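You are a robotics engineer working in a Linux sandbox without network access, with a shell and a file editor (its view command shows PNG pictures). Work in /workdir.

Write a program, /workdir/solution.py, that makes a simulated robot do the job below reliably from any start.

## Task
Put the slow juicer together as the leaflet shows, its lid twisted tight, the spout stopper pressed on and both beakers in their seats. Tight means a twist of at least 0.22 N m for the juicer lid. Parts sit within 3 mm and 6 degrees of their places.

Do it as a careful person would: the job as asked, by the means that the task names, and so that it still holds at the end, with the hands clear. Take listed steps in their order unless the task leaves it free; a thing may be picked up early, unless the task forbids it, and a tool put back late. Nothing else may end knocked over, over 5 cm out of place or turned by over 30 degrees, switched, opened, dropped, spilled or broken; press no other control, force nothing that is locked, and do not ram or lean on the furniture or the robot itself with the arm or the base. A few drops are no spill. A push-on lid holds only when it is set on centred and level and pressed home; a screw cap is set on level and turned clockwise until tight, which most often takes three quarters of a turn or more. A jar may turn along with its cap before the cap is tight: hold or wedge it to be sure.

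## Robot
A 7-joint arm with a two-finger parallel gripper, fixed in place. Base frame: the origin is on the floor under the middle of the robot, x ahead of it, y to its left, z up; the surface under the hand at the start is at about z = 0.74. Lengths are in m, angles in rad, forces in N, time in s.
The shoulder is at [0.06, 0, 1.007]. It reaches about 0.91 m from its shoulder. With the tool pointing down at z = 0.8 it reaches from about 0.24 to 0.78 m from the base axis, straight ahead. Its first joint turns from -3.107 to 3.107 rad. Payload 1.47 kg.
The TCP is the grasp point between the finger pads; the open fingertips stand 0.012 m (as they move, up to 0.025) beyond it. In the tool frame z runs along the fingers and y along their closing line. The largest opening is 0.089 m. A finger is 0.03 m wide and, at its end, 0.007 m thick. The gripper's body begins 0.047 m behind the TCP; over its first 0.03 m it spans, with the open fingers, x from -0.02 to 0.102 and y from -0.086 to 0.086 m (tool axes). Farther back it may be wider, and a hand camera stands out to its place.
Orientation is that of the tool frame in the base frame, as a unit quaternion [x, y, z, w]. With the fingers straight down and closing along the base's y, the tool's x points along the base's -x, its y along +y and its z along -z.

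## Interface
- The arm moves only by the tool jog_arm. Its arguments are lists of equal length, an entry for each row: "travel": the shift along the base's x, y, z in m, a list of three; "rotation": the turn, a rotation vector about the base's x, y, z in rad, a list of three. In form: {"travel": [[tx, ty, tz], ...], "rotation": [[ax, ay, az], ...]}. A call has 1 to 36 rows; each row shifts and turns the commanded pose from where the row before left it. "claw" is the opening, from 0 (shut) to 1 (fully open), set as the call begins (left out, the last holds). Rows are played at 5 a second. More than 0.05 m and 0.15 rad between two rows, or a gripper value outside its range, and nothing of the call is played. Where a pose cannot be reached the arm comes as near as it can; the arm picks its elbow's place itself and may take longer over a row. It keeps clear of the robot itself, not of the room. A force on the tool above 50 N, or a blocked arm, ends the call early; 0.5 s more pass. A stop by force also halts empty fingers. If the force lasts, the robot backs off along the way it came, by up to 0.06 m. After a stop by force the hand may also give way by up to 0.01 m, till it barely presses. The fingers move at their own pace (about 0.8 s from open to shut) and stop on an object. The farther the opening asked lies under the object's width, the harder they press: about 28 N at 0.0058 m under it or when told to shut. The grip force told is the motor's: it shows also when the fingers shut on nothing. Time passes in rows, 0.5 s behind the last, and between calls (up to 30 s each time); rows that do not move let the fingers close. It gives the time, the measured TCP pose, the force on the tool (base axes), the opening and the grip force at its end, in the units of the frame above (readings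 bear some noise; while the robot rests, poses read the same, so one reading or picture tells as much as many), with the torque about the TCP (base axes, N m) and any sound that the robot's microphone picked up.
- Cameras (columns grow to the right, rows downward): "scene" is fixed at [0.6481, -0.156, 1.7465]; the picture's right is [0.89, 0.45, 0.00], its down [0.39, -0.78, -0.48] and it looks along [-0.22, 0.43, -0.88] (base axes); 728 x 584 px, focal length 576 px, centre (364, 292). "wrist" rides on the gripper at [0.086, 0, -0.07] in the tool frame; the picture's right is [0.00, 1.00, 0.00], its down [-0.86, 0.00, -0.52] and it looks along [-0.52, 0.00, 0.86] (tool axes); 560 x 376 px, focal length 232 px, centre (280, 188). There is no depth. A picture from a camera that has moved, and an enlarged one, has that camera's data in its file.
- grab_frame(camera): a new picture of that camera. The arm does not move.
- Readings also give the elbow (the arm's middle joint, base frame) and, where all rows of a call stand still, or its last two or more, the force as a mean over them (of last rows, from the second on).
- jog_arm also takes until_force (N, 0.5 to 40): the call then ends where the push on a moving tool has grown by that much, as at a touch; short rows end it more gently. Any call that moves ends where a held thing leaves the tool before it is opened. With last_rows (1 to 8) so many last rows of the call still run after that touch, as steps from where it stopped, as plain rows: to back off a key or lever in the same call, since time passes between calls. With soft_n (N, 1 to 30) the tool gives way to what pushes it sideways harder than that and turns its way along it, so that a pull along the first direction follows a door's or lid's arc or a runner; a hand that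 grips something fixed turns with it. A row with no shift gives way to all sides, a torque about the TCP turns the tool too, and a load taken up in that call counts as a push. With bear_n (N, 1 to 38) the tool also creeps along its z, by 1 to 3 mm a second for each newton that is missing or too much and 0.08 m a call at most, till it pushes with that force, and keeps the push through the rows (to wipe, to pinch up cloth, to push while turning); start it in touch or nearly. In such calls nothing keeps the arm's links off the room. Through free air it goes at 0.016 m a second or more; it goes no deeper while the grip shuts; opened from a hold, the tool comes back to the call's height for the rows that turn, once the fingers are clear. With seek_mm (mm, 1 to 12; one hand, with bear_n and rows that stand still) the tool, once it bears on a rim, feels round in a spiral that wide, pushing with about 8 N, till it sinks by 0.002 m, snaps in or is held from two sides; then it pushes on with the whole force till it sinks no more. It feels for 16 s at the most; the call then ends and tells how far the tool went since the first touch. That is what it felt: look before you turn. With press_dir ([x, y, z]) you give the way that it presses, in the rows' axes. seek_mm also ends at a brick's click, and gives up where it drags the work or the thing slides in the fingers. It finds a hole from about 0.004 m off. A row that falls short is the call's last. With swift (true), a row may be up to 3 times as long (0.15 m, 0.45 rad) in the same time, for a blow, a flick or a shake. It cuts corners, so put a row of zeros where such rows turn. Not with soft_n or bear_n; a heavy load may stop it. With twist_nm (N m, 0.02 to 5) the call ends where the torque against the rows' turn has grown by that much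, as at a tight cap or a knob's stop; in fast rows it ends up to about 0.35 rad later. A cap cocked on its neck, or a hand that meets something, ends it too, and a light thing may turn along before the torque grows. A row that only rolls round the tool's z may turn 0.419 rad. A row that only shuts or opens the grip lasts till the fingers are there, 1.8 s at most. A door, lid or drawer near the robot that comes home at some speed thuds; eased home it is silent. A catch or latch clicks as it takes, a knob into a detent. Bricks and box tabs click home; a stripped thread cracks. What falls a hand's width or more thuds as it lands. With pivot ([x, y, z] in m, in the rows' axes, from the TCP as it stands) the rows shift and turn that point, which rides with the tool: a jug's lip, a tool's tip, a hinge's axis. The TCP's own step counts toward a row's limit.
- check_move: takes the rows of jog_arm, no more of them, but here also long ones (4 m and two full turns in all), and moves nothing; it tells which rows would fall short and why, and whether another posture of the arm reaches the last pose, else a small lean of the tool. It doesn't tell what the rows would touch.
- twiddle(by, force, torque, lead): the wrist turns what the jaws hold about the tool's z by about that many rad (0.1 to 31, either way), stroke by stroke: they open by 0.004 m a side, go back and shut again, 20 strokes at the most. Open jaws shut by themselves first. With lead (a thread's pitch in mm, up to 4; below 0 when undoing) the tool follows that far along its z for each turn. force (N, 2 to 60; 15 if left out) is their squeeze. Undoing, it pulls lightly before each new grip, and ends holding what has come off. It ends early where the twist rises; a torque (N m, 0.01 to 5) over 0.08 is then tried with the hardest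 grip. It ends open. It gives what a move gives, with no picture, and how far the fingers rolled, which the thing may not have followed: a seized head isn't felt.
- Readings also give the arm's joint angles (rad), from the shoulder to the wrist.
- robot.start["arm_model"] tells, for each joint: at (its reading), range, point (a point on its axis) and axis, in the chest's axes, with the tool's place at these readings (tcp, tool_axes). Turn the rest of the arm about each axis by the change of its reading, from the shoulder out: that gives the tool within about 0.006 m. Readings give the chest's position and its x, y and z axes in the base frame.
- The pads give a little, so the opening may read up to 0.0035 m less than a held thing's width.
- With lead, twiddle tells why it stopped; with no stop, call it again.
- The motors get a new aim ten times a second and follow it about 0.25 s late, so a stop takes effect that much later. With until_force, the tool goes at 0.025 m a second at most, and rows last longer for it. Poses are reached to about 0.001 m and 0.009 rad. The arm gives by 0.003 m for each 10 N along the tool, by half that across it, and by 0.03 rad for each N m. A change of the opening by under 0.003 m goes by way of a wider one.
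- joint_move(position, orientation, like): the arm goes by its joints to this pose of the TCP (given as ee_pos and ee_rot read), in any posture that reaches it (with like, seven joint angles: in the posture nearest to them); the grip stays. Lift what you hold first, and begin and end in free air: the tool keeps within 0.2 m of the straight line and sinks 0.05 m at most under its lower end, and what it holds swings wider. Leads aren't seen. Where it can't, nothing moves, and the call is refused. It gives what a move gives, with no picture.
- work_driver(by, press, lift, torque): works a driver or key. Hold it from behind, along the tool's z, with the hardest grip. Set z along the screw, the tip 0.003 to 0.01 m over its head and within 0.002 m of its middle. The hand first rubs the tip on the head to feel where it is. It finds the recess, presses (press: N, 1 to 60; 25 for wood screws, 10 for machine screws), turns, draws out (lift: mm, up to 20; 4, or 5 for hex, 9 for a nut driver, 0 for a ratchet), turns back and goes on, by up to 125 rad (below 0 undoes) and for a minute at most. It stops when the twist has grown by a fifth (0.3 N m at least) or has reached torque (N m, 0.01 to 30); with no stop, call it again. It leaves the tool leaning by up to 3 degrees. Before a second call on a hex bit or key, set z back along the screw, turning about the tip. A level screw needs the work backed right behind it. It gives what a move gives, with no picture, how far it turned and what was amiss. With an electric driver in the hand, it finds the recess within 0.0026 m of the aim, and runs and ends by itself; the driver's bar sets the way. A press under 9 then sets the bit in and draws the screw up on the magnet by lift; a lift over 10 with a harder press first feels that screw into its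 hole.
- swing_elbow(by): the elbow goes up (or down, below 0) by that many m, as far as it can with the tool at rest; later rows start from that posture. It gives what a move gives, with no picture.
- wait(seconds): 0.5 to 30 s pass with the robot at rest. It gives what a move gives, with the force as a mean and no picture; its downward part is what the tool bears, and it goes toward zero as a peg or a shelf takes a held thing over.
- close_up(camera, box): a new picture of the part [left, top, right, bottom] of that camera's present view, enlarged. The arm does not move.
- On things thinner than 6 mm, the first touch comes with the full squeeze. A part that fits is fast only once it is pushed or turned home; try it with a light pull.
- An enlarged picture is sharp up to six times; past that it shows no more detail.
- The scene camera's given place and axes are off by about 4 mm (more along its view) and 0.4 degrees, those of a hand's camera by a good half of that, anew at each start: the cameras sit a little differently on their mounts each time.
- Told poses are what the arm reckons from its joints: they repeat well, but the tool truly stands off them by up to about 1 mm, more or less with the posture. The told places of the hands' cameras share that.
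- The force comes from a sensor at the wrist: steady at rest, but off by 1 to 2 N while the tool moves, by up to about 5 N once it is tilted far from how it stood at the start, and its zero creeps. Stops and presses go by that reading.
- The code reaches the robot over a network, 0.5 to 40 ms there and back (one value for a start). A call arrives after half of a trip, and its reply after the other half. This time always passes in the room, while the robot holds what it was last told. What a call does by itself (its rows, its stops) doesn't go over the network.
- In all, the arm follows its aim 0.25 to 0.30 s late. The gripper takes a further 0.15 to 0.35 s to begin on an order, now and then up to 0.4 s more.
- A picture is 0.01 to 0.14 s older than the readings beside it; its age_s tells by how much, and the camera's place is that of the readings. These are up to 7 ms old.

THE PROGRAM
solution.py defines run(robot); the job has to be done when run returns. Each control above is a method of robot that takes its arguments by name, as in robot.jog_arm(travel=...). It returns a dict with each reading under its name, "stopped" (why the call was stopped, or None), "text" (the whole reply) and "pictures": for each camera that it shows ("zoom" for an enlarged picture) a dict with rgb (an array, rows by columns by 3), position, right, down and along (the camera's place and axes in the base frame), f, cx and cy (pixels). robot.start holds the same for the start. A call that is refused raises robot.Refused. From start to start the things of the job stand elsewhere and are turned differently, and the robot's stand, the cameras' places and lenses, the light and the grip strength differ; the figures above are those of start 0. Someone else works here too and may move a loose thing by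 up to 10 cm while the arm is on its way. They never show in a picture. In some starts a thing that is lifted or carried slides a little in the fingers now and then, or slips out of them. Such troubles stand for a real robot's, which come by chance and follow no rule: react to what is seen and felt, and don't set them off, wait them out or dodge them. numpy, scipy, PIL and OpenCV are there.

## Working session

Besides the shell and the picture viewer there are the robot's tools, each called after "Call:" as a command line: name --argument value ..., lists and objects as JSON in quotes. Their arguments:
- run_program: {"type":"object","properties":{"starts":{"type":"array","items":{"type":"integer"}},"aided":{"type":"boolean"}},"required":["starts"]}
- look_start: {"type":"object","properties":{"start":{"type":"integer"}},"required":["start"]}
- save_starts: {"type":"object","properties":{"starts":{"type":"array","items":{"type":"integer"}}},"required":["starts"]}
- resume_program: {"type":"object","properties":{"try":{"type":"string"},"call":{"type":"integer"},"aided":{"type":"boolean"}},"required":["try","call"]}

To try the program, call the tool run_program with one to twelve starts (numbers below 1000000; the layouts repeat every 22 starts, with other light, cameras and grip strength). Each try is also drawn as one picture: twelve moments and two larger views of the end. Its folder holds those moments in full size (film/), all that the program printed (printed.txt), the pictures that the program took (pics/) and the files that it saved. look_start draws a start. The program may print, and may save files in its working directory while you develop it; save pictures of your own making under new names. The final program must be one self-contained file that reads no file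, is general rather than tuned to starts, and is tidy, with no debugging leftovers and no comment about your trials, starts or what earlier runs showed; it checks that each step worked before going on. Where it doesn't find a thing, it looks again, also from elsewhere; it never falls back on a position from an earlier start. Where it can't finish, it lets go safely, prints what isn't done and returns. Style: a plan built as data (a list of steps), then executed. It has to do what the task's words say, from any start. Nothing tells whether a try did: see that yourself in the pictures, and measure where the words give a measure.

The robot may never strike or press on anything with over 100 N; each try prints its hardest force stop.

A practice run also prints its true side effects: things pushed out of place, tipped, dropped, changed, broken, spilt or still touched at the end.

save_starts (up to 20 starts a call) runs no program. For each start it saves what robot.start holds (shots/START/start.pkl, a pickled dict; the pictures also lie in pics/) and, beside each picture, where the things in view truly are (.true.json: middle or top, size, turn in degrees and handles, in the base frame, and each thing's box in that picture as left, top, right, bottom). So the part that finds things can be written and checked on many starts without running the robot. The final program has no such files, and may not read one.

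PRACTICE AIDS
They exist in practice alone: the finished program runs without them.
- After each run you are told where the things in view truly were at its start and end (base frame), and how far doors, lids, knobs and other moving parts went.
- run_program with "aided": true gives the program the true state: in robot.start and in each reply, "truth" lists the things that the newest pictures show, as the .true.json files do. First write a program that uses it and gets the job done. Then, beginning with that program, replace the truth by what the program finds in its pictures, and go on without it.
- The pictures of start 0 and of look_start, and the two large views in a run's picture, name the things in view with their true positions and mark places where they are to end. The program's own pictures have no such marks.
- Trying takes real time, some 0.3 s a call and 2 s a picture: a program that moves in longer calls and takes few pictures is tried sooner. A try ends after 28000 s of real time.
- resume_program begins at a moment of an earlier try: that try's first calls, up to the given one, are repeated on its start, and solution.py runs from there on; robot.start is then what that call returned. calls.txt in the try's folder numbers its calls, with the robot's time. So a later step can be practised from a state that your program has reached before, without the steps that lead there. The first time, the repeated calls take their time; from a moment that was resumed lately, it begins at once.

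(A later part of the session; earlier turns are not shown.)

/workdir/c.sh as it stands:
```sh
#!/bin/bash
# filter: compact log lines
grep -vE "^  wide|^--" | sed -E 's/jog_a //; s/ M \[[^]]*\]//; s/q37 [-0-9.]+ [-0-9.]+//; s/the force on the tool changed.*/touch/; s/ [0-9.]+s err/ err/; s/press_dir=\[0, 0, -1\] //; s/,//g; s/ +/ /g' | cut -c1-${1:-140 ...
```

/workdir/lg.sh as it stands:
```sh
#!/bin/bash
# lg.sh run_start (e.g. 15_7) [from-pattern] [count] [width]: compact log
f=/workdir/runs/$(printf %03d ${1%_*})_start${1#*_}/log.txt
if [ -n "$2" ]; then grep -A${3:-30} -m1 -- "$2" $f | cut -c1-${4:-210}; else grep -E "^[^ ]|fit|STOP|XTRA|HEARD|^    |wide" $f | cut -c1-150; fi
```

Call:
run_program --starts '[54,55,56,57,58,59,60,61]' --aided true

```text
start 54: the program ran to its end; ended at 1260 s after 560 calls; force stops 0; side effects: none; picture: runs/025_start54/film.png
truly, at the start (base frame, m): juicer base middle [0.541, 0.483, 0.815], turned 150.0 degrees; juice beaker middle [0.103, 0.683, 0.78], turned -162.0 degrees; pulp beaker middle [0.799, 0.067, 0.78], turned 67.0 degrees; juice sieve middle [0.324, 0.422, 0.755], turned 34.0 degrees; juicer bowl middle [0.197, 0.815, 0.767], turned -28.0 degrees; pulp gate middle [0.451, 0.333, 0.762], turned -53.0 degrees; sealing ring middle [0.398, 0.302, 0.746], turned -143.0 degrees; wiper cage middle [0.81, 0.329, 0.773], turned -40.0 degrees; strainer basket middle [0.691, 0.208, 0.781], turned -21.0 degrees; juicer auger middle [0.525, 0.255, 0.782], turned -146.0 degrees; feed hopper middle [0.202, 0.557, 0.76], turned 35.0 degrees; food pusher middle [0.582, 0.132, 0.783], turned 129.0 degrees; spout stopper middle [0.415, 0.409, 0.75], turned -121.0 degrees; juicer lid middle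 [0.328, 0.611, 0.79], turned -43.0 degrees
truly, at the end (base frame, m): juicer base middle [0.541, 0.483, 0.815], turned 150.0 degrees; juice beaker middle [0.449, 0.536, 0.793], turned -118.0 degrees; pulp beaker middle [0.633, 0.43, 0.793], turned 38.0 degrees; juice sieve middle [0.45, 0.537, 0.83], turned -26.0 degrees; juicer bowl middle [0.539, 0.484, 0.882], turned 150.0 degrees; pulp gate middle [0.615, 0.439, 0.877], turned -120.0 degrees; wiper cage middle [0.541, 0.483, 0.893], turned 22.0 degrees; strainer basket middle [0.54, 0.483, 0.901], turned -162.0 degrees; juicer auger middle [0.54, 0.482, 0.916], turned 117.0 degrees; feed hopper middle [0.541, 0.483, 1.008], turned 93.0 degrees; food pusher middle [0.526, 0.367, 0.759], turned -164.0 degrees; spout stopper middle [0.468, 0.526, 0.881], turned -135.0 degrees; juicer lid middle [0.541, 0.483, 0.952], turned 127.0 degrees; small drying stand middle [0.452, 0.333, 0.746], turned -53.0 degrees; slow juicer leaflet middle [0.75, 0.654, 0.873], turned -49.0 degrees
set in cage: dropped on purpose
set in basket: dropped on purpose
set in basket: stopped in row 18: the held thing left the tool
set in pusher: dropped on purpose
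CAP
real 2725

start 55: the program ran to its end; ended at 1230 s after 504 calls; force stops 0; side effects: juicer wiper is still touched; picture: runs/025_start55/film.png
truly, at the start (base frame, m): juicer base middle [0.482, 0.344, 0.815], turned -38.0 degrees; juice beaker middle [0.015, 0.641, 0.78], turned 140.0 degrees; pulp beaker middle [0.727, -0.005, 0.78], turned 127.0 degrees; juice sieve middle [0.309, 0.31, 0.755], turned -154.0 degrees; juicer bowl middle [0.324, 0.596, 0.767], turned -60.0 degrees; pulp gate middle [0.479, 0.174, 0.762], turned -57.0 degrees; sealing ring middle [0.346, 0.201, 0.746], turned -50.0 degrees; wiper cage middle [0.763, 0.303, 0.773], turned -34.0 degrees; strainer basket middle [0.61, 0.075, 0.781], turned -67.0 degrees; juicer auger middle [0.836, 0.184, 0.782], turned -28.0 degrees; feed hopper middle [0.066, 0.527, 0.76], turned -73.0 degrees; food pusher middle [0.451, 0.096, 0.783], turned -33.0 degrees; spout stopper middle [0.186, 0.311, 0.75], turned 128.0 degrees; juicer lid middle [0.213, 0.427, 0.79], turned -60.0 degrees; small drying stand middle [0.479, 0.174, 0.746], turned -57.0 degrees
truly, at the end (base frame, m): juicer base middle [0.482, 0.344, 0.815], turned -38.0 degrees; juice beaker middle [0.566, 0.279, 0.793], turned 27.0 degrees; pulp beaker middle [0.398, 0.409, 0.793], turned 151.0 degrees; juice sieve middle [0.566, 0.28, 0.83], turned -14.0 degrees; juicer bowl middle [0.483, 0.344, 0.882], turned -37.0 degrees; pulp gate middle [0.412, 0.397, 0.877], turned -127.0 degrees; sealing ring middle [0.481, 0.345, 0.866], turned -31.0 degrees; wiper cage middle [0.481, 0.345, 0.948], turned -102.0 degrees; strainer basket middle [0.61, 0.075, 0.781], turned -67.0 degrees; juicer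 auger middle [0.836, 0.184, 0.782], turned -28.0 degrees; feed hopper middle [0.066, 0.527, 0.76], turned -73.0 degrees; food pusher middle [0.451, 0.096, 0.783], turned -33.0 degrees; spout stopper middle [0.549, 0.294, 0.881], turned 45.0 degrees; juicer lid middle [0.213, 0.427, 0.79], turned -60.0 degrees; small drying stand middle [0.481, 0.17, 0.746], turned -58.0 degrees; slow juicer leaflet middle [0.617, 0.587, 0.873], turned -43.0 degrees
set in pulp beaker: dropped on purpose
set in sieve: dropped on purpose
set in gate: the gate does not go into its seat
set in cage: dropped on purpose
CAP
real 2701

start 56: the program ran to its end; ended at 1143 s after 537 calls; force stops 0; side effects: none; picture: runs/025_start56/film.png
truly, at the start (base frame, m): juicer base middle [0.374, 0.429, 0.815], turned -44.0 degrees; juice beaker middle [0.093, 0.678, 0.78], turned -129.0 degrees; pulp beaker middle [0.701, 0.183, 0.78], turned 105.0 degrees; juice sieve middle [0.201, 0.411, 0.755], turned 64.0 degrees; juicer bowl middle [0.286, 0.742, 0.767], turned 134.0 degrees; pulp gate middle [0.383, 0.241, 0.762], turned -42.0 degrees; sealing ring middle [0.284, 0.246, 0.746], turned -134.0 degrees; wiper cage middle [0.56, 0.287, 0.773], turned 50.0 degrees; strainer basket middle [0.457, 0.177, 0.781], turned -137.0 degrees; juicer auger middle [0.691, 0.008, 0.782], turned -137.0 degrees; feed hopper middle [0.099, 0.492, 0.76], turned -33.0 degrees; food pusher middle [0.571, 0.071, 0.783], turned 15.0 degrees; spout stopper middle [0.491, 0.458, 0.75], turned -30.0 degrees; juicer lid middle [0.191, 0.615, 0.79], turned -46.0 degrees; small drying stand middle [0.383, 0.241, 0.746], turned -42.0 degrees
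truly, at the end (base frame, m): juicer base middle [0.374, 0.429, 0.815], turned -44.0 degrees; juice beaker middle [0.45, 0.356, 0.793], turned 100.0 degrees; pulp beaker middle [0.298, 0.502, 0.793], turned -143.0 degrees; juice sieve middle [0.448, 0.356, 0.83], turned -20.0 degrees; juicer bowl middle [0.376, 0.428, 0.882], turned -45.0 degrees; pulp gate middle [0.312, 0.49, 0.877], turned 45.0 degrees; wiper cage middle [0.375, 0.429, 0.893], turned -158.0 degrees; strainer basket middle [0.375, 0.429, 0.901], turned -105.0 degrees; juicer auger middle [0.374, 0.429, 0.916], turned -91.0 degrees; feed hopper middle [0.374, 0.43, 1.008], turned -87.0 degrees; food pusher middle [0.374, 0.43, 1.004], turned 51.0 degrees; spout stopper middle [0.435, 0.369, 0.881], turned -60.0 degrees; juicer lid middle [0.374, 0.429, 0.952], turned 112.0 degrees; small drying stand middle [0.383, 0.241, 0.746], turned -42.0 degrees; slow juicer leaflet middle [0.604, 0.567, 0.873], turned -48.0 degrees
set in gate: stopped in row 9: the held thing left the tool
set in gate: the gate does not go into its seat
set in cage: dropped on purpose
set in basket: dropped on purpose
The juicer is put together.
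real 2524

start 57: the program ran to its end; ended at 1128 s after 528 calls; force stops 0; side effects: none; picture: runs/025_start57/film.png
truly, at the start (base frame, m): juicer base middle [0.479, 0.479, 0.815], turned -53.0 degrees; juice beaker middle [0.116, 0.732, 0.78], turned 69.0 degrees; pulp beaker middle [0.518, 0.124, 0.78], turned -129.0 degrees; juice sieve middle [0.258, 0.432, 0.755], turned -47.0 degrees; juicer bowl middle [0.291, 0.778, 0.767], turned -41.0 degrees; pulp gate middle [0.352, 0.307, 0.762], turned -20.0 degrees; sealing ring middle [0.411, 0.358, 0.746], turned -5.0 degrees; wiper cage middle [0.699, 0.336, 0.773], turned -54.0 degrees; strainer basket middle [0.565, 0.251, 0.781], turned -39.0 degrees; juicer auger middle [0.694, 0.178, 0.782], turned -117.0 degrees; feed hopper middle [-0.002, 0.671, 0.76], turned -45.0 degrees; food pusher middle [0.629, 0.113, 0.783], turned 135.0 degrees; spout stopper middle [0.43, 0.298, 0.75], turned 84.0 degrees; juicer lid middle [0.213, 0.609, 0.79], turned 5.0 degrees; small drying stand middle [0.352, 0.307, 0.746], turned -20.0 degrees
truly, at the end (base frame, m): juicer base middle [0.479, 0.479, 0.815], turned -53.0 degrees; juice beaker middle [0.544, 0.395, 0.793], turned 82.0 degrees; pulp beaker middle [0.415, 0.564, 0.793], turned -32.0 degrees; juice sieve middle [0.545, 0.397, 0.83], turned -9.0 degrees; juicer bowl middle [0.48, 0.477, 0.882], turned -55.0 degrees; pulp gate middle [0.429, 0.55, 0.877], turned 35.0 degrees; wiper cage middle [0.479, 0.479, 0.893], turned -48.0 degrees; strainer basket middle [0.479, 0.479, 0.901], turned -111.0 degrees; juicer auger middle [0.479, 0.479, 0.916], turned -81.0 degrees; feed hopper middle [0.479, 0.479, 1.008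], turned -27.0 degrees; food pusher middle [0.479, 0.479, 1.004], turned -158.0 degrees; spout stopper middle [0.528, 0.41, 0.881], turned -162.0 degrees; juicer lid middle [0.479, 0.479, 0.952], turned 169.0 degrees; small drying stand middle [0.353, 0.307, 0.746], turned -20.0 degrees
set in basket: dropped on purpose
set in lid: dropped on purpose
set in pusher: dropped on purpose
The juicer is put together.
real 2533

start 58: the program ran to its end; ended at 1100 s after 514 calls; force stops 0; side effects: none; picture: runs/025_start58/film.png
truly, at the start (base frame, m): juicer base middle [0.355, 0.468, 0.815], turned -47.0 degrees; juice beaker middle [-0.009, 0.724, 0.78], turned 170.0 degrees; pulp beaker middle [0.711, 0.177, 0.78], turned -167.0 degrees; juice sieve middle [0.215, 0.332, 0.755], turned 127.0 degrees; juicer bowl middle [0.145, 0.793, 0.767], turned -37.0 degrees; pulp gate middle [0.319, 0.256, 0.762], turned -59.0 degrees; sealing ring middle [0.593, 0.274, 0.746], turned -155.0 degrees; wiper cage middle [0.569, 0.373, 0.773], turned -47.0 degrees; strainer basket middle [0.466, 0.264, 0.781], turned 59.0 degrees; juicer auger middle [0.488, 0.127, 0.782], turned 58.0 degrees; feed hopper middle [-0.085, 0.598, 0.76], turned 31.0 degrees; food pusher middle [0.563, 0.206, 0.783], turned -171.0 degrees; spout stopper middle [0.476, 0.535, 0.75], turned 56.0 degrees; juicer lid middle [0.11, 0.58, 0.79], turned 80.0 degrees; small drying stand middle [0.319, 0.256, 0.746], turned -59.0 degrees
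truly, at the end (base frame, m): juicer base middle [0.355, 0.468, 0.815], turned -47.0 degrees; juice beaker middle [0.427, 0.39, 0.793], turned -149.0 degrees; pulp beaker middle [0.283, 0.546, 0.793], turned -65.0 degrees; juice sieve middle [0.428, 0.39, 0.83], turned 163.0 degrees; juicer bowl middle [0.356, 0.467, 0.882], turned -48.0 degrees; pulp gate middle [0.297, 0.533, 0.877], turned 42.0 degrees; wiper cage middle [0.355, 0.468, 0.893], turned -21.0 degrees; strainer basket middle [0.354, 0.468, 0.901], turned 86.0 degrees; juicer auger middle [0.354, 0.467, 0.916], turned 99.0 degrees; feed hopper middle [0.355, 0.468, 1.008], turned -9.0 degrees; food pusher middle [0.355, 0.468, 1.004], turned 175.0 degrees; spout stopper middle [0.412, 0.405, 0.881], turned 112.0 degrees; juicer lid middle [0.355, 0.468, 0.952], turned -129.0 degrees; small drying stand middle [0.318, 0.253, 0.746], turned -60.0 degrees
set in juice beaker: dropped on purpose
set in sieve: dropped on purpose
set in pusher: dropped on purpose
The juicer is put together.
real 2377

start 59: the program ran to its end; ended at 1278 s after 555 calls; force stops 0; side effects: juicer lid broken; picture: runs/025_start59/film.png
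truly, at the start (base frame, m): juicer base middle [0.459, 0.362, 0.815], turned -51.0 degrees; juice beaker middle [0.171, 0.679, 0.78], turned -63.0 degrees; pulp beaker middle [0.646, 0.049, 0.78], turned 148.0 degrees; juice sieve middle [0.28, 0.319, 0.755], turned 53.0 degrees; juicer bowl middle [0.332, 0.725, 0.767], turned -65.0 degrees; pulp gate middle [0.407, 0.2, 0.762], turned -61.0 degrees; sealing ring middle [0.329, 0.217, 0.746], turned -65.0 degrees; wiper cage middle [0.716, 0.156, 0.773], turned 40.0 degrees; strainer basket middle [0.662, -0.123, 0.781], turned -9.0 degrees; juicer auger middle [0.513, 0.059, 0.782], turned -139.0 degrees; feed hopper middle [0.056, 0.481, 0.76], turned 53.0 degrees; food pusher middle [0.43, 0.107, 0.783], turned 98.0 degrees; spout stopper middle [0.475, 0.15, 0.75], turned -107.0 degrees; juicer lid middle [0.229, 0.512, 0.79], turned -30.0 degrees; small drying stand middle [0.407, 0.2, 0.746], turned -61.0 degrees
truly, at the end (base frame, m): juicer base middle [0.459, 0.362, 0.815], turned -51.0 degrees; juice beaker middle [0.525, 0.28, 0.793], turned -174.0 degrees; pulp beaker middle [0.392, 0.445, 0.793], turned -96.0 degrees; juice sieve middle [0.525, 0.28, 0.83], turned -47.0 degrees; juicer bowl middle [0.46, 0.361, 0.882], turned -51.0 degrees; pulp gate middle [0.404, 0.43, 0.877], turned 40.0 degrees; wiper cage middle [0.46, 0.363, 0.893], turned 79.0 degrees; strainer basket middle [0.458, 0.363, 0.901], turned 178.0 degrees; juicer auger middle [0.459, 0.362, 0.916], turned -100.0 degrees; feed hopper middle [0.014, 0.499, 0.76], turned 130.0 degrees; food pusher middle [0.43, 0.107, 0.783], turned 98.0 degrees; spout stopper middle [0.512, 0.297, 0.881], turned -173.0 degrees; slow juicer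 leaflet middle [0.626, 0.506, 0.873], turned -47.0 degrees; small drying stand middle [0.405, 0.188, 0.746], turned -55.0 degrees
set in sieve: dropped on purpose
set in basket: dropped on purpose
set in lid: dropped on purpose
set in lid: the lid is nowhere to be seen
CAP
real 2715

start 60: the program ran to its end; ended at 1320 s after 587 calls; force stops 0; side effects: juicer lid broken; picture: runs/025_start60/film.png
truly, at the start (base frame, m): juicer base middle [0.438, 0.39, 0.815], turned 142.0 degrees; juice beaker middle [0.154, 0.498, 0.78], turned 68.0 degrees; pulp beaker middle [0.787, -0.052, 0.78], turned 12.0 degrees; juice sieve middle [0.343, 0.273, 0.755], turned -41.0 degrees; juicer bowl middle [0.28, 0.679, 0.767], turned -86.0 degrees; pulp gate middle [0.369, 0.157, 0.762], turned -73.0 degrees; sealing ring middle [0.549, 0.219, 0.746], turned 74.0 degrees; wiper cage middle [0.699, 0.207, 0.773], turned -77.0 degrees; strainer basket middle [0.62, 0.078, 0.781], turned -24.0 degrees; juicer auger middle [0.535, -0.014, 0.782], turned -11.0 degrees; feed hopper middle [0.006, 0.565, 0.76], turned -4.0 degrees; food pusher middle [0.456, 0.049, 0.783], turned -103.0 degrees; spout stopper middle [0.51, 0.517, 0.75], turned 108.0 degrees; juicer lid middle [0.231, 0.365, 0.79], turned 144.0 degrees; small drying stand middle [0.369, 0.157, 0.746], turned -73.0 degrees
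truly, at the end (base frame, m): juicer base middle [0.438, 0.39, 0.815], turned 142.0 degrees; juice beaker middle [0.356, 0.456, 0.793], turned 118.0 degrees; pulp beaker middle [0.521, 0.324, 0.793], turned 124.0 degrees; juice sieve middle [0.357, 0.457, 0.83], turned 104.0 degrees; juicer bowl middle [0.437, 0.391, 0.882], turned 142.0 degrees; pulp gate middle [0.507, 0.335, 0.877], turned -128.0 degrees; wiper cage middle [0.437, 0.389, 0.893], turned -56.0 degrees; strainer basket middle [0.437, 0.389, 0.901], turned 12.0 degrees; juicer auger middle [0.438, 0.39, 0.916], turned 41.0 degrees; feed hopper middle [0.006, 0.565, 0.76], turned -4.0 degrees; food pusher middle [0.456, 0.049, 0.783], turned -103.0 degrees; spout stopper middle [0.372, 0.442, 0.881], turned 71.0 degrees; juicer lid middle [-7.769, -0.524, -60.039], turned -14.0 degrees
set in sieve: dropped on purpose
set in ring: dropped on purpose
set in lid: dropped on purpose
set in lid: the lid is nowhere to be seen
CAP
real 2710

start 61: the program ran to its end; ended at 1242 s after 574 calls; force stops 0; side effects: none; picture: runs/025_start61/film.png
truly, at the start (base frame, m): juicer base middle [0.319, 0.499, 0.815], turned -57.0 degrees; juice beaker middle [-0.043, 0.743, 0.78], turned -40.0 degrees; pulp beaker middle [0.494, 0.14, 0.78], turned -37.0 degrees; juice sieve middle [0.049, 0.45, 0.755], turned -7.0 degrees; juicer bowl middle [0.136, 0.797, 0.767], turned -137.0 degrees; pulp gate middle [0.222, 0.376, 0.762], turned -65.0 degrees; sealing ring middle [0.648, 0.202, 0.746], turned 8.0 degrees; wiper cage middle [0.674, 0.433, 0.773], turned 51.0 degrees; strainer basket middle [0.483, 0.309, 0.781], turned 46.0 degrees; juicer auger middle [0.35, 0.198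, 0.782], turned -95.0 degrees; feed hopper middle [-0.093, 0.622, 0.76], turned -74.0 degrees; food pusher middle [0.448, 0.072, 0.783], turned -111.0 degrees; spout stopper middle [0.139, 0.391, 0.75], turned -25.0 degrees; juicer lid middle [0.077, 0.601, 0.79], turned -45.0 degrees; small drying stand middle [0.222, 0.376, 0.746], turned -65.0 degrees
truly, at the end (base frame, m): juicer base middle [0.319, 0.499, 0.815], turned -57.0 degrees; juice beaker middle [0.377, 0.411, 0.793], turned -51.0 degrees; pulp beaker middle [0.261, 0.589, 0.793], turned 56.0 degrees; juice sieve middle [0.378, 0.41, 0.83], turned 18.0 degrees; juicer bowl middle [0.321, 0.498, 0.882], turned -57.0 degrees; pulp gate middle [0.285, 0.22, 0.762], turned -55.0 degrees; wiper cage middle [0.32, 0.501, 0.893], turned 130.0 degrees; strainer basket middle [0.32, 0.5, 0.901], turned 79.0 degrees; juicer auger middle [0.319, 0.499, 0.916], turned -63.0 degrees; feed hopper middle [-0.093, 0.622, 0.76], turned -74.0 degrees; food pusher middle [0.448, 0.072, 0.783], turned -111.0 degrees; spout stopper middle [0.366, 0.428, 0.881], turned 20.0 degrees; juicer lid middle [0.223, 0.333, 0.794], turned 112.0 degrees; small drying stand middle [0.281, 0.229, 0.746], turned -55.0 degrees
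set in sieve: dropped on purpose
set in gate: something is in the way
GAVE UP gate
set in lid: the lid slipped out of the fingers
CAP
real 2728
```

```bash
cd /workdir; ./lg.sh 25_61 "== 9" 22 | ./c.sh 140; grep -E "^(set in|press|GAVE|DROP|==)" runs/025_start61/log.txt | uniq -c | cut -c1-100 | tail -22; ./lg.sh 25_61 "== 14" 16 | ./c.sh 140
```

```text
== 9 set in gate call 208 397.9 943
 #209 t=403.8 n=22 claw=0.43 [215.2 376.4 891.8] F [0.4 -0.1 -0.1] gap 37.6 0.0 
 #210 swing t=405.1 n=0 by=0.30 [215.2 376.5 891.5] F [0.0 0.1 0.0] gap 37.6 0.1 XTRA out of reach approached as far as the arm can: row 1
 fit94 gate 0.04 d [-0.1 -0.1 0.0] [0.0 0.0 0.2] at [219.4 377.9 4.0] err [-65.6 157.9 0.0] tilt 10/0.0 yaw -55.0/24.3
 #213 t=410.4 n=17 [191.6 313.5 1159.9] F [0.3 0.0 0.2] gap 37.6 0.1 
 #216 t=415.2 n=8 [425.7 340.5 1160.5] F [0.2 0.1 0.1] gap 37.6 0.1 
 fit95 loaded stand 0.33 d [5.5 -0.9 0.5] [0.0 0.0 -5.9] at [283.7 222.0 4.5] 0.5s 
 fit96 loaded stand 0.23 d [4.2 -5.1 0.1] [0.0 0.0 -23.7] at [284.4 222.9 4.1] 0.5s 
 fit97 loaded stand 0.20 d [-15.2 -11.9 0.1] [0.0 0.0 3.8] at [298.0 215.4 4.1] 0.6s 
 fit98 loaded stand 0.23 d [-1.5 -0.8 -0.5] [0.0 0.0 23.6] at [280.5 219.7 3.5] 0.5s 
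 fit99 loaded stand 0.20 d [-7.3 -13.0 -0.2] [0.0 0.0 -17.1] at [836.0 77.4 3.8] 0.5s 
 fit100 loaded stand 0.23 d [-12.1 15.7 -0.2] [0.0 0.0 27.9] at [816.5 73.9 3.8] 0.4s 
 fit101 loaded stand 0.20 d [-12.8 7.3 0.0] [0.0 0.0 -17.0] at [835.8 77.5 4.0] 0.4s 
 fit102 loaded stand 0.12 d [-10.8 8.4 -0.1] [0.0 0.0 -16.9] at [840.8 85.1 3.9] 0.6s 
 fit103 loaded stand 0.20 d [11.7 6.1 -0.1] [0.0 0.0 -1.5] at [267.5 249.4 3.9] 0.6s 
 fit104 loaded stand 0.27 d [4.5 1.5 -0.2] [0.0 0.0 -6.8] at [274.3 242.4 3.8] 0.5s 
 fit105 loaded stand 0.30 d [6.8 11.9 -0.1] [0.0 0.0 1.9] at [279.9 229.4 3.9] 0.5s 
 fit106 loaded stand 0.20 d [12.3 14.3 -0.0] [0.0 0.0 -13.1] at [290.6 228.0 4.0] 0.5s 
 #222 t=425.8 n=8 [499.8 135.5 1159.5] F [-0.1 0.1 0.2] gap 37.6 0.1 
 #225 t=431.3 n=12 [226.4 428.5 1160.2] F [0.0 0.1 0.0] gap 37.6 0.0 
      1 DROPS {'gate': 0.79, 'sieve': 0.44, 'hopper': 0.63}
      1 == 0 limber up the arm call 0 0.0 0
      1 == 1 spot leaflet call 1 2.4 4
      1 == 2 measure base call 5 14.3 30
      1 == 3 survey the table call 22 44.3 96
      1 == 4 set in pulp beaker call 54 80.5 211
      1 == 5 set in juice beaker call 81 129.5 310
      1 == 6 set in sieve call 106 180.8 417
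      1 DROPPED sieve 6 of 20
      1 set in sieve: dropped on purpose
      1 == 7 set in bowl call 158 301.7 701
      1 == 8 press on stopper call 186 360.8 852
      1 == 9 set in gate call 208 397.9 943
     10 set in gate: something is in the way
      1 GAVE UP gate
      1 == 10 set in ring call 368 817.8 1804
      1 == 11 set in cage call 396 871.6 1933
      1 == 12 set in basket call 418 919.4 2046
      1 == 13 set in auger call 441 959.2 2126
      1 == 14 set in lid call 476 1021.1 2312
      1 set in lid: the lid slipped out of the fingers
== 14 set in lid call 476 1021.1 2312
 #477 t=1025.5 n=17 claw=0.61 [74.3 603.7 888.8] F [0.0 0.5 0.3] gap 53.6 0.0 
 #478 swing t=1026.4 n=0 by=0.30 [74.6 603.2 888.8] F [0.2 0.3 0.1] gap 53.6 0.0 XTRA out of reach approached as far as the arm can: row 1
 fit181 lid 0.02 d [-0.1 -0.0 -0.0] [0.0 0.0 0.0] at [75.3 603.8 -0.0] err [-153.7 288.9 -4.0] tilt 94/0.0
 #481 t=1031.2 n=14 [72.9 503.2 1160.1] F [0.0 0.2 0.2] gap 53.6 0.1 
 #484 t=1035.3 n=12 [425.4 340.7 1159.8] F [0.1 0.2 0.2] gap 53.6 0.1 
 #487 t=1038.5 n=7 [498.9 135.8 1159.8] F [-0.1 0.1 0.1] gap 53.6 0.1 
 #490 t=1042.8 n=13 [226.8 428.6 1160.3] F [0.2 0.3 0.1] gap 53.6 0.0 
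 fit182 lid 0.13 d [-7.9 15.2 -0.0] [0.0 0.0 0.0] at [214.7 313.8 -0.0] err [-14.2 -1.2 -4.0] tilt 94/0.0
 #494 t=1046.7 n=8 [308.6 231.2 1159.9] F [-0.2 0.3 0.2] gap 53.6 0.0 
 fit183 lid 0.10 d [1.7 9.2 -0.4] [0.0 0.0 0.0] at [215.8 324.7 -0.4] err [-13.1 9.7 -4.4] tilt 94/0.0
 #498 t=1051.8 n=14 [607.0 -56.0 1160.0] F [-0.1 0.2 0.0] gap 53.6 0.0 
```

```bash
cd /workdir; for s in 59 60; do grep -A2 "^DROPPED lid" runs/025_start$s/log.txt | ./c.sh 130; done; echo; grep -A400 "^DROPPED pusher" runs/025_start54/log.txt | grep -E "^  (any|fit)|^[a-zA-Z]|STOP" | ./c.sh 110 | head -12; echo; grep -E "^==|^DROP" runs/025_start55/log.txt | cut -c1-70; grep -A200 "^DROPPED cage" runs/025_start55/log.txt | grep -E "^  (any|fit)|^[a-zA-Z]|STOP" | ./c.sh 110 | head -14
```

```text
DROPPED lid 9 of 15
 #433 t=974.6 n=5 claw=0.65 [443.8 378.5 1075.0] F [0.1 0.0 0.0] gap 58.1 0.1 HEARD crash thud 
set in lid: dropped on purpose
DROPPED lid 14 of 19
 #416 t=886.5 n=5 claw=0.65 [437.8 390.5 1074.9] F [-0.4 0.1 0.1] gap 58.3 0.1 HEARD thud 
set in lid: dropped on purpose

DROPPED pusher 10 of 27
set in pusher: dropped on purpose
 any178 pusher merit 1.37 at [525. 367. 18.] tilt 84.0 err [-0.8 0. -0.5] true tilt 84
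CAP
real 2725

DROPS {'pulp beaker': 0.93, 'cage': 0.75, 'sieve': 0.57}
== 0 limber up the arm call 0 0.0 0
== 1 spot leaflet call 2 3.3 5
== 2 measure base call 6 14.3 28
== 3 survey the table call 23 44.4 95
== 4 set in pulp beaker call 45 72.9 184
DROPPED pulp beaker 24 of 29
== 5 set in juice beaker call 132 313.7 638
== 6 set in sieve call 160 359.4 735
DROPPED sieve 7 of 16
== 7 set in bowl call 240 590.6 1322
== 8 press on stopper call 268 645.1 1462
== 9 set in gate call 291 684.6 1554
== 10 set in ring call 353 804.2 1869
== 11 set in cage call 375 845.2 1965
DROPPED cage 10 of 16
DROPPED cage 10 of 16
set in cage: dropped on purpose
 any142 cage merit 0.67 at [483. 339. 161.] tilt 174.7 err [-234.6 78.8 127.8] true tilt 180
 any143 cage merit 0.64 at [480. 343. 149.] tilt 14.6 err [-237.7 82.6 115.9] true tilt 180
 any144 cage merit 1.97 at [716. 258. 33.] tilt 180.0 err [-1.8 -2.4 0. ] true tilt 180
 fit145 cage 0.75 d [-2.3 0.9 0.1] [-0.0 -0.0 -3.1] at [717.7 255.7 65.9] err [-0.3 -4.2 -0.1] tilt 180/180.0
 fit146 cage 0.75 d [-1.9 1.1 0.2] [0.0 0.0 2.8] at [717.8 256.1 65.8] err [-0.2 -3.8 -0.2] tilt 180/180.0
 fit147 cage 0.62 d [4.1 -0.3 -6.1] [-0.3 -1.8 -0.4] at [206.7 638.0 122.4] err [-1.7 -1.2 -1.8] tilt 92/92.0
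 fit148 cage 0.66 d [0.3 -0.1 0.3] [-0.1 0.1 -0.1] at [206.9 638.0 122.0] err [-1.5 -1.1 -2.2] tilt 92/91.9
 fit149 cage 0.66 d [0.0 -0.0 0.1] [-0.0 0.0 -0.0] at [206.9 638.1 121.9] err [-1.4 -1.1 -2.2] tilt 92/91.9
 #438 t=1036.0 n=11 until_force=4 [175.6 607.0 790.3] F [-1.0 0.2 0.1] gap 8.0 26.1 STOP row 11: touch
 any150 cage merit 1.95 at [241. 631. 47.] tilt 90.0 err [ 0.1 -1.6 -0.1] true tilt 90
 fit151 cage 0.75 d [0.2 1.1 1.8] [0.0 -0.0 0.0] at [212.5 643.8 46.8] err [2.2 -1.3 -0.3] tilt 90/90.0
 fit152 cage 0.75 d [0.1 1.3 1.8] [0.1 -0.0 0.0] at [212.5 644.0 46.9] err [2.2 -1.1 -0.1] tilt 90/90.0
```

```bash
cd /workdir; ls; wc -l dev/*.py; cat build.sh; cat lg.sh c.sh; ls runs | tail -12
```

```text
build.sh
c.sh
dev
dev_ctx3a
dev_ctx4
dev_ctx5
dev_ctx6
dev_ctx8
lg.sh
lint.py
mont.py
pics
runs
shots
solution.py
start0
sub.py
tmp
    26 dev/aid.py
   220 dev/arm.py
   125 dev/bench.py
    47 dev/drop.py
   269 dev/geom.py
    11 dev/head.py
   200 dev/hunt.py
   503 dev/job.py
    35 dev/lay.py
     6 dev/lib.py
    41 dev/off.py
    58 dev/parts.py
    87 dev/plan.py
    62 dev/spy.py
   202 dev/vision.py
   275 dev/ways.py
    36 dev/x0.py
    26 dev/x1.py
  2229 total
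#!/bin/bash
# usage: build.sh            -> final build ;  build.sh dev [RESUME_STATE|-] [LASTSTEP] -> logging build
cd /workdir/dev; cat head.py geom.py vision.py parts.py plan.py arm.py bench.py hunt.py ways.py job.py > /tmp/sol.py
if [ "$1" = dev ]; then cat spy.py aid.py >> /tmp/sol.py; r=None; [ -n "$2" ] && [ "$2" != - ] && r="'$(realpath /workdir/$2)'"; echo "RESUME = $r; LASTSTEP = ${3:-99}" >> /tmp/sol.py
else sed -i '/self\.note(/d' /tmp/sol.py; fi
cp /tmp/sol.py /workdir/solution.py; python /workdir/lint.py; wc -l /workdir/solution.py
#!/bin/bash
# lg.sh run_start (e.g. 15_7) [from-pattern] [count] [width]: compact log
f=/workdir/runs/$(printf %03d ${1%_*})_start${1#*_}/log.txt
if [ -n "$2" ]; then grep -A${3:-30} -m1 -- "$2" $f | cut -c1-${4:-210}; else grep -E "^[^ ]|fit|STOP|XTRA|HEARD|^    |wide" $f | cut -c1-150; fi
#!/bin/bash
# filter: compact log lines
grep -vE "^  wide|^--" | sed -E 's/jog_a //; s/ M \[[^]]*\]//; s/q37 [-0-9.]+ [-0-9.]+//; s/the force on the tool changed.*/touch/; s/ [0-9.]+s err/ err/; s/press_dir=\[0, 0, -1\] //; s/,//g; s/ +/ /g' | cut -c1-${1:-140}
024_start50
024_start51
024_start52
024_start53
025_start54
025_start55
025_start56
025_start57
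025_start58
025_start59
025_start60
025_start61
```

```bash
cd /workdir; cat dev/head.py dev/geom.py dev/parts.py
```

```text
from collections import namedtuple
from copy import copy
from functools import lru_cache
from itertools import product
from operator import itemgetter

import cv2
import numpy as np
from scipy.ndimage import maximum_filter1d
from scipy.spatial.transform import Rotation

# ---------------------------------------------------------------- geometry

MM = 1e-3
UP = np.array([0.0, 0.0, 1.0])


def unit(v):
    return v / np.maximum(np.linalg.norm(v, axis=-1, keepdims=True), 1e-12)


def turn(rotvec):
    return Rotation.from_rotvec(rotvec).as_matrix()


def rotvec(R):
    return Rotation.from_matrix(R).as_rotvec()


def wrap(angle):
    return (angle + np.pi) % (2 * np.pi) - np.pi


def pose(position=(0, 0, 0), R=np.eye(3)):
    T = np.eye(4)
    T[:3, :3], T[:3, 3] = R, position
    return T


def upright(position, yaw=0.0):
    return pose(position, turn([0, 0, yaw]))


HALF_TURN = upright((0, 0, 0), np.pi)


def inverse(T):
    return pose(-T[:3, :3].T @ T[:3, 3], T[:3, :3].T)


def apply(T, points):
    return np.asarray(points) @ T[:3, :3].T + T[:3, 3]


def shifted(T, offset):
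    return pose(T[:3, 3] + offset, T[:3, :3])


def nudged(T, change, frame):
    """T after a shift and a turn (six numbers) given in the axes of frame, about its origin."""
    return frame @ pose(change[:3], turn(change[3:])) @ inverse(frame) @ T


def apart(A, B):
    return float(np.linalg.norm((B - A)[:3, 3]))


def angle_between(A, B):
    return float(np.linalg.norm(rotvec(B[:3, :3] @ A[:3, :3].T)))


def between(A, B, share):
    return pose(A[:3, 3] + share * (B - A)[:3, 3], turn(share * rotvec(B[:3, :3] @ A[:3, :3].T)) @ A[:3, :3])


def yaw_of(T):
    return float(np.arctan2(T[1, 0], T[0, 0]))


def lean_of(T):
    return float(np.arccos(np.clip(T[2, 2], -1, 1)))


def standing(T):
    return lean_of(T) < 0.15


class Outline:
    """A polygon (given in mm) with a table of signed distances."""

    def __init__(self, corners):
        p = np.array(corners, float) * MM
        self.points = p = p if cv2.contourArea(np.float32(corners), oriented=True) > 0 else p[::-1]
        along = np.roll(p, -1, 0) - p
        self.normals = unit(np.c_[along[:, 1], -along[:, 0]])
        self.sharp = np.sum(self.normals * np.roll(self.normals, 1, 0), 1) < np.cos(np.radians(50))
        self.cell = max(0.2 * MM, np.ptp(p, axis=0).max() / 600)
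        self.low, self.high = p.min(0) - 10 * MM, p.max(0) + 10 * MM
        self.table = None

    def distance(self, q):
        if self.table is None:
            width, height = ((self.high - self.low) / self.cell).astype(int) + 2
            inside = np.zeros((height, width), np.uint8)
            cv2.fillPoly(inside, [np.round((self.points - self.low) / self.cell * 16).astype(np.int32)], 1, shift=4)
            spread = [cv2.distanceTransform(m, cv2.DIST_L2, cv2.DIST_MASK_PRECISE) for m in (1 - inside, inside)]
            self.table = (spread[0] - spread[1] + inside) * self.cell
        near = np.clip(q, self.low, self.high)
        index = np.round((near - self.low) / self.cell).astype(int)
        return self.table[index[..., 1], index[..., 0]] + np.linalg.norm(q - near, axis=-1)


class Turned:
    """A solid of revolution about an upright axis; its section is given as (radius, height) in mm."""

    def __init__(self, section, x=0.0, clear=False, drawn=True):
        self.outline = Outline(section)
        self.centre = np.array([x * MM, 0.0, 0.0])
        self.clear, self.drawn = clear, drawn
        self.solid = Outline([(r if r > 0 else -9, z) for r, z in section])

    def distance(self, points):
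        p = points - self.centre
        return self.solid.distance(np.stack([np.hypot(p[..., 0], p[..., 1]), p[..., 2]], -1))

    def surface(self, step):
        out = []
        corners = self.outline.points
        for a, b in zip(corners, np.roll(corners, -1, 0)):
            for r, z in np.linspace(a, b, int(np.linalg.norm(b - a) / step) + 1, endpoint=False):
                t = np.linspace(0, 2 * np.pi, int(2 * np.pi * r / step) + 1, endpoint=False)
                out.append(np.c_[r * np.cos(t), r * np.sin(t), np.full(len(t), z)])
        return np.concatenate(out) + self.centre

    def edges(self, eye, step):
        """Points and tangents of the creases and outlines that an eye at this place can expect."""
        eye = eye - self.centre
        corners, normals = self.outline.points, self.outline.normals
        points, tangents = [], []
        for i, (r, z) in enumerate(corners):
            if r > 0:
                t = np.linspace(0, 2 * np.pi, max(24, int(2 * np.pi * r / step)), endpoint=False)
                out = np.c_[np.cos(t), np.sin(t), np.zeros(len(t))]
                p = r * out + z * UP
                a, b = (np.sum((n[0] * out + n[1] * UP) * (eye - p), 1) for n in (normals[i - 1], normals[i]))
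                keep = (a * b < 0) | (self.outline.sharp[i] & (self.clear | (a > 0)))
                points.append(p[keep])
                tangents.append(np.cross(UP, out[keep]))
            (r2, z2), (nr, nz) = corners[(i + 1) % len(corners)], normals[i]
            if nr > 0.05:
                cos = (nr * r + nz * (z - eye[2])) / (nr * np.hypot(eye[0], eye[1]) + 1e-9)
                count = int(np.hypot(r2 - r, z2 - z) / step)
                for side in (-1, 1) if abs(cos) < 1 and count else ():
                    t = np.arctan2(eye[1], eye[0]) + side * np.arccos(cos)
                    a, b = (np.array([q * np.cos(t), q * np.sin(t), h]) for q, h in ((r, z), (r2, z2)))
                    points.append(a + np.outer((np.arange(count) + 0.5) / count, b - a))
                    tangents.append(np.tile(unit(b - a), (count, 1)))
        return np.concatenate(points) + self.centre, np.concatenate(tangents)


class Prism:
    """An upright prism over a polygon, between two heights (all in mm)."""

    def __init__(self, corners, bottom, top, clear=False, drawn=True):
        self.outline = Outline(corners)
        self.bottom, self.top = bottom * MM, top * MM
        self.clear, self.drawn = clear, drawn

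    def distance(self, points):
        a = self.outline.distance(points[..., :2])
        b = np.maximum(self.bottom - points[..., 2], points[..., 2] - self.top)
        return np.minimum(np.maximum(a, b), 0) + np.hypot(np.maximum(a, 0), np.maximum(b, 0))

    def surface(self, step):
        corners = self.outline.points
        rim = np.concatenate([np.linspace(a, b, int(np.linalg.norm(b - a) / step) + 1, endpoint=False)
                              for a, b in zip(corners, np.roll(corners, -1, 0))])
        grid = np.stack(np.meshgrid(*(np.arange(a, b, step) + step / 2 for a, b in
                                      zip(corners.min(0), corners.max(0)))), -1).reshape(-1, 2)
        grid = grid[self.outline.distance(grid) < 0]
        layers = [(rim, z) for z in np.linspace(self.bottom, self.top, int((self.top - self.bottom) / step) + 2)]
        return np.concatenate([np.c_[xy, np.full(len(xy), z)] for xy, z in
                               layers + [(grid, self.bottom), (grid, self.top)]])

    def edges(self, eye, step):
        corners, normals = self.outline.points, self.outline.normals
        facing = np.sum(normals * (eye[:2] - corners), 1) > 0
        lines = []
        for i, (a, b) in enumerate(zip(corners, np.roll(corners, -1, 0))):
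            for z, seen in ((self.top, eye[2] > self.top), (self.bottom, eye[2] < self.bottom)):
                if seen or facing[i] or self.clear:
                    lines.append((np.r_[a, z], np.r_[b, z]))
            if facing[i] != facing[i - 1] or (self.outline.sharp[i] and (facing[i] or self.clear)):
                lines.append((np.r_[a, self.bottom], np.r_[a, self.top]))
        points, tangents = [np.zeros((0, 3))], [np.zeros((0, 3))]
        for a, b in lines:
            count = max(1, int(np.linalg.norm(b - a) / step))
            points.append(a + np.outer((np.arange(count) + 0.5) / count, b - a))
            tangents.append(np.tile(unit(b - a), (count, 1)))
        return np.concatenate(points), np.concatenate(tangents)


class Laid:
    """A solid moved to another pose."""

    def __init__(self, solid, T):
        self.solid, self.T, self.back = solid, T, inverse(T)
        self.clear, self.drawn = solid.clear, solid.drawn

    def distance(self, points):
        return self.solid.distance(apply(self.back, points))

    def surface(self, step):
        return apply(self.T, self.solid.surface(step))

    def edges(self, eye, step):
        points, tangents = self.solid.edges(apply(self.back, eye), step)
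        return apply(self.T, points), tangents @ self.T[:3, :3].T


def slab(corners, half_width, **look):
    """A prism that lies along x, over a polygon in (y, z)."""
    return Laid(Prism(corners, -half_width, half_width, **look), pose(R=np.eye(3)[:, [1, 2, 0]]))


def block(x0, x1, y0, y1, bottom, top, **look):
    return Prism([(x0, y0), (x1, y0), (x1, y1), (x0, y1)], bottom, top, **look)


class Shape:
    """A rigid thing made of solids."""

    def __init__(self, *solids):
        self.solids = solids
        self._surfaces = {}
        points = self.surface(8 * MM)
        self.middle, self.half = (points.min(0) + points.max(0)) / 2, np.ptp(points, axis=0) / 2
        self.radius = float(np.linalg.norm(points - self.middle, axis=1).max())
        self.height = float(points[:, 2].max())

    def surface(self, step):
        if step not in self._surfaces:
            self._surfaces[step] = np.concatenate([s.surface(step) for s in self.solids])
        return self._surfaces[step]

    def distance(self, points):
        return np.min([s.distance(points) for s in self.solids], 0)

    def heights(self, T):
        """The heights of its lowest and its highest point at this pose."""
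        z = apply(T, self.surface(4 * MM))[:, 2]
        return z.min(), z.max()

    def lying(self, degrees):
        """Its pose when it lies on the ground at this tilt, with its middle over the origin."""
        T = pose(R=turn([0, np.radians(degrees), 0]))
        return shifted(T, -np.r_[apply(T, self.middle)[:2], self.heights(T)[0]])

    def edges(self, eye, step):
        points, tangents = (np.concatenate(a) for a in zip(*(s.edges(eye, step) for s in self.solids if s.drawn)))
        return points, tangents

    def hides(self, points, eye, margin):
        """Which points are hidden from the eye by the opaque solids, grown by margin."""
        opaque = [s for s in self.solids if not s.clear]
        hidden = np.zeros(len(points), bool)
        ways, lengths = unit(eye - points), np.linalg.norm(eye - points, axis=1)
        nearest = np.sum((self.middle - points) * ways, 1)
        chord = (self.radius + 2 * MM) ** 2 - np.sum((self.middle - points) ** 2, 1) + nearest ** 2
        chord = np.sqrt(np.maximum(chord, 0))
        gone, end = np.maximum(nearest - chord, 0.5 * MM), np.minimum(nearest + chord, lengths - 5 * MM)
        busy = np.flatnonzero((gone < end) & bool(opaque))
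        while len(busy):
            at = points[busy] + ways[busy] * gone[busy, None]
            room = np.min([s.distance(at) for s in opaque], 0) - margin
            hidden[busy] = room < 0
            gone[busy] += np.maximum(0.7 * room, 1.0 * MM)
            busy = busy[(room >= 0) & (gone[busy] < end[busy])]
        return hidden

# ---------------------------------------------------------------- the things (sizes in mm)

TABLE = 0.74


def arc(radius, start, end, count, centre=(0, 0)):
    return [(centre[0] + radius * np.cos(t), centre[1] + radius * np.sin(t))
            for t in np.radians(np.linspace(start, end, count + 1))]


def mirrored(corners):
    return [(x, -y) for x, y in corners[::-1]]


def tube(inner, outer, bottom, top, **look):
    return Turned([(inner, bottom), (outer, bottom), (outer, top), (inner, top)], **look)


def beaker(**look):
    return Shape(Turned([(0, 0), (31.7, 0), (36, 80), (33, 80), (29, 4), (0, 4)], **look))


PLATE = arc(43, 0, 90, 4, (108.3, 20.4)) + arc(30.6, 90, 180, 4, (-120.7, 32.8))
COLLAR = arc(61.3, 13.7, 159.9, 8) + arc(53.7, 159.9, 13.7, 8)
BASE = Shape(tube(0, 61.2, 13, 115.5), Prism(PLATE + mirrored(PLATE), 3, 13), tube(0, 5.7, 115.5, 151),
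             Prism(COLLAR, 115.5, 123.6), Prism(mirrored(COLLAR), 115.5, 123.6),
             tube(33.3, 36.6, 12.8, 13.1, x=106.3), tube(33.3, 36.6, 12.8, 13.1, x=-106.3),
             tube(0, 50, 0, 3, drawn=False))
PULP_BEAKER = beaker()
JUICE_BEAKER = beaker(clear=True)
SIEVE = Shape(tube(29.8, 36, 19.6, 20.6, drawn=False),
              Turned([(0, 0), (22.6, 0), (31, 18.6), (38, 18.6), (38, 21.2), (29.4, 21.2), (29.4, 31), (26.3, 31),
                      (26.3, 21), (18.3, 1.5), (0, 1.5)]))
BOWL = Shape(Turned([(0, 0), (52.6, 0), (53, 55), (49.7, 55), (49.2, 5.3), (0, 5.3)], clear=True),
             block(-83.8, -51.7, -16.6, 16.6, 0, 19.7), tube(6.8, 9.7, 5.3, 19),
             block(-89.8, -83.8, 13.6, 16.8, 0, 21.5), block(-89.8, -83.8, -16.8, -13.6, 0, 21.5),
             block(-93.7, -89.8, 9.3, 16.8, 0, 21.5), block(-93.7, -89.8, -16.8, -9.3, 0, 21.5),
             block(50, 97.8, -11.3, 11.3, 0, 15.8, clear=True), tube(0, 5.4, 15.8, 26, x=85.9))
STOPPER = Shape(Turned([(0, 11), (7.3, 11), (7.3, 0), (10.4, 0), (10.4, 19), (9.2, 20), (0, 20)]),
                Turned([(9, 10.5), (10.4, 11), (9, 11.5)]))
GATE = Shape(block(-2, 2, -13, 13, 0, 36))
STAND = Shape(block(3, 20, -20, 20, 0, 13), block(-20, -3, -20, 20, 0, 13), block(-3, 3, -20, 20, 0, 4, drawn=False))
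LOADED_STAND = Shape(*GATE.solids, *(Laid(solid, pose((0, 0, -4 * MM))) for solid in STAND.solids))
RING = Shape(tube(10.5, 16, 0, 12))
CAGE = Shape(tube(43, 47, 55, 66), tube(37.8, 47, 0, 6))
BASKET = Shape(tube(37.4, 40.7, 62.5, 82), Turned([(18, 0), (29.6, 0), (30.2, 4), (18, 4)]),
               Turned([(27, 2), (29.9, 2), (38.7, 64), (36, 64)]))
AUGER = Shape(Turned([(0, 52), (18, 52), (22.4, 58.4), (8.7, 66.3), (8.7, 82.9), (7.4, 84.2), (0, 84.2)]),
              Turned([(0, 0), (19.5, 0), (22, 56), (0, 56)]),
              Turned([(0, 5), (25, 5), (30, 49), (22.3, 53), (22.3, 58), (0, 58)], drawn=False))
LID = Shape(Turned([(0, 0), (57, 0), (57, 12), (53.5, 12), (53.5, 62.8), (20, 62.8), (20, 100), (16, 100),
                    (16, 59.5), (0, 59.5)], clear=True))
HOPPER = Shape(Turned([(20.3, 0), (24.2, 0), (24.2, 15), (45, 40), (42, 40), (21.5, 17.4), (15.7, 17.4),
                       (15.7, 14.5), (20.3, 14.5)]))
PUSHER = Shape(Turned([(0, 0), (13, 0), (14.4, 1.5), (14.4, 45.4), (19, 45.4), (19, 48), (10.9, 48), (10.9, 84),
                       (9, 86), (0, 86)]))
LEAFLET = Shape(slab([(-95, 0), (-94, 0), (57, 263), (56, 264)], 212, drawn=False),
                slab([(-95, 0), (95, 0), (56.7, 264)], 212))
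```

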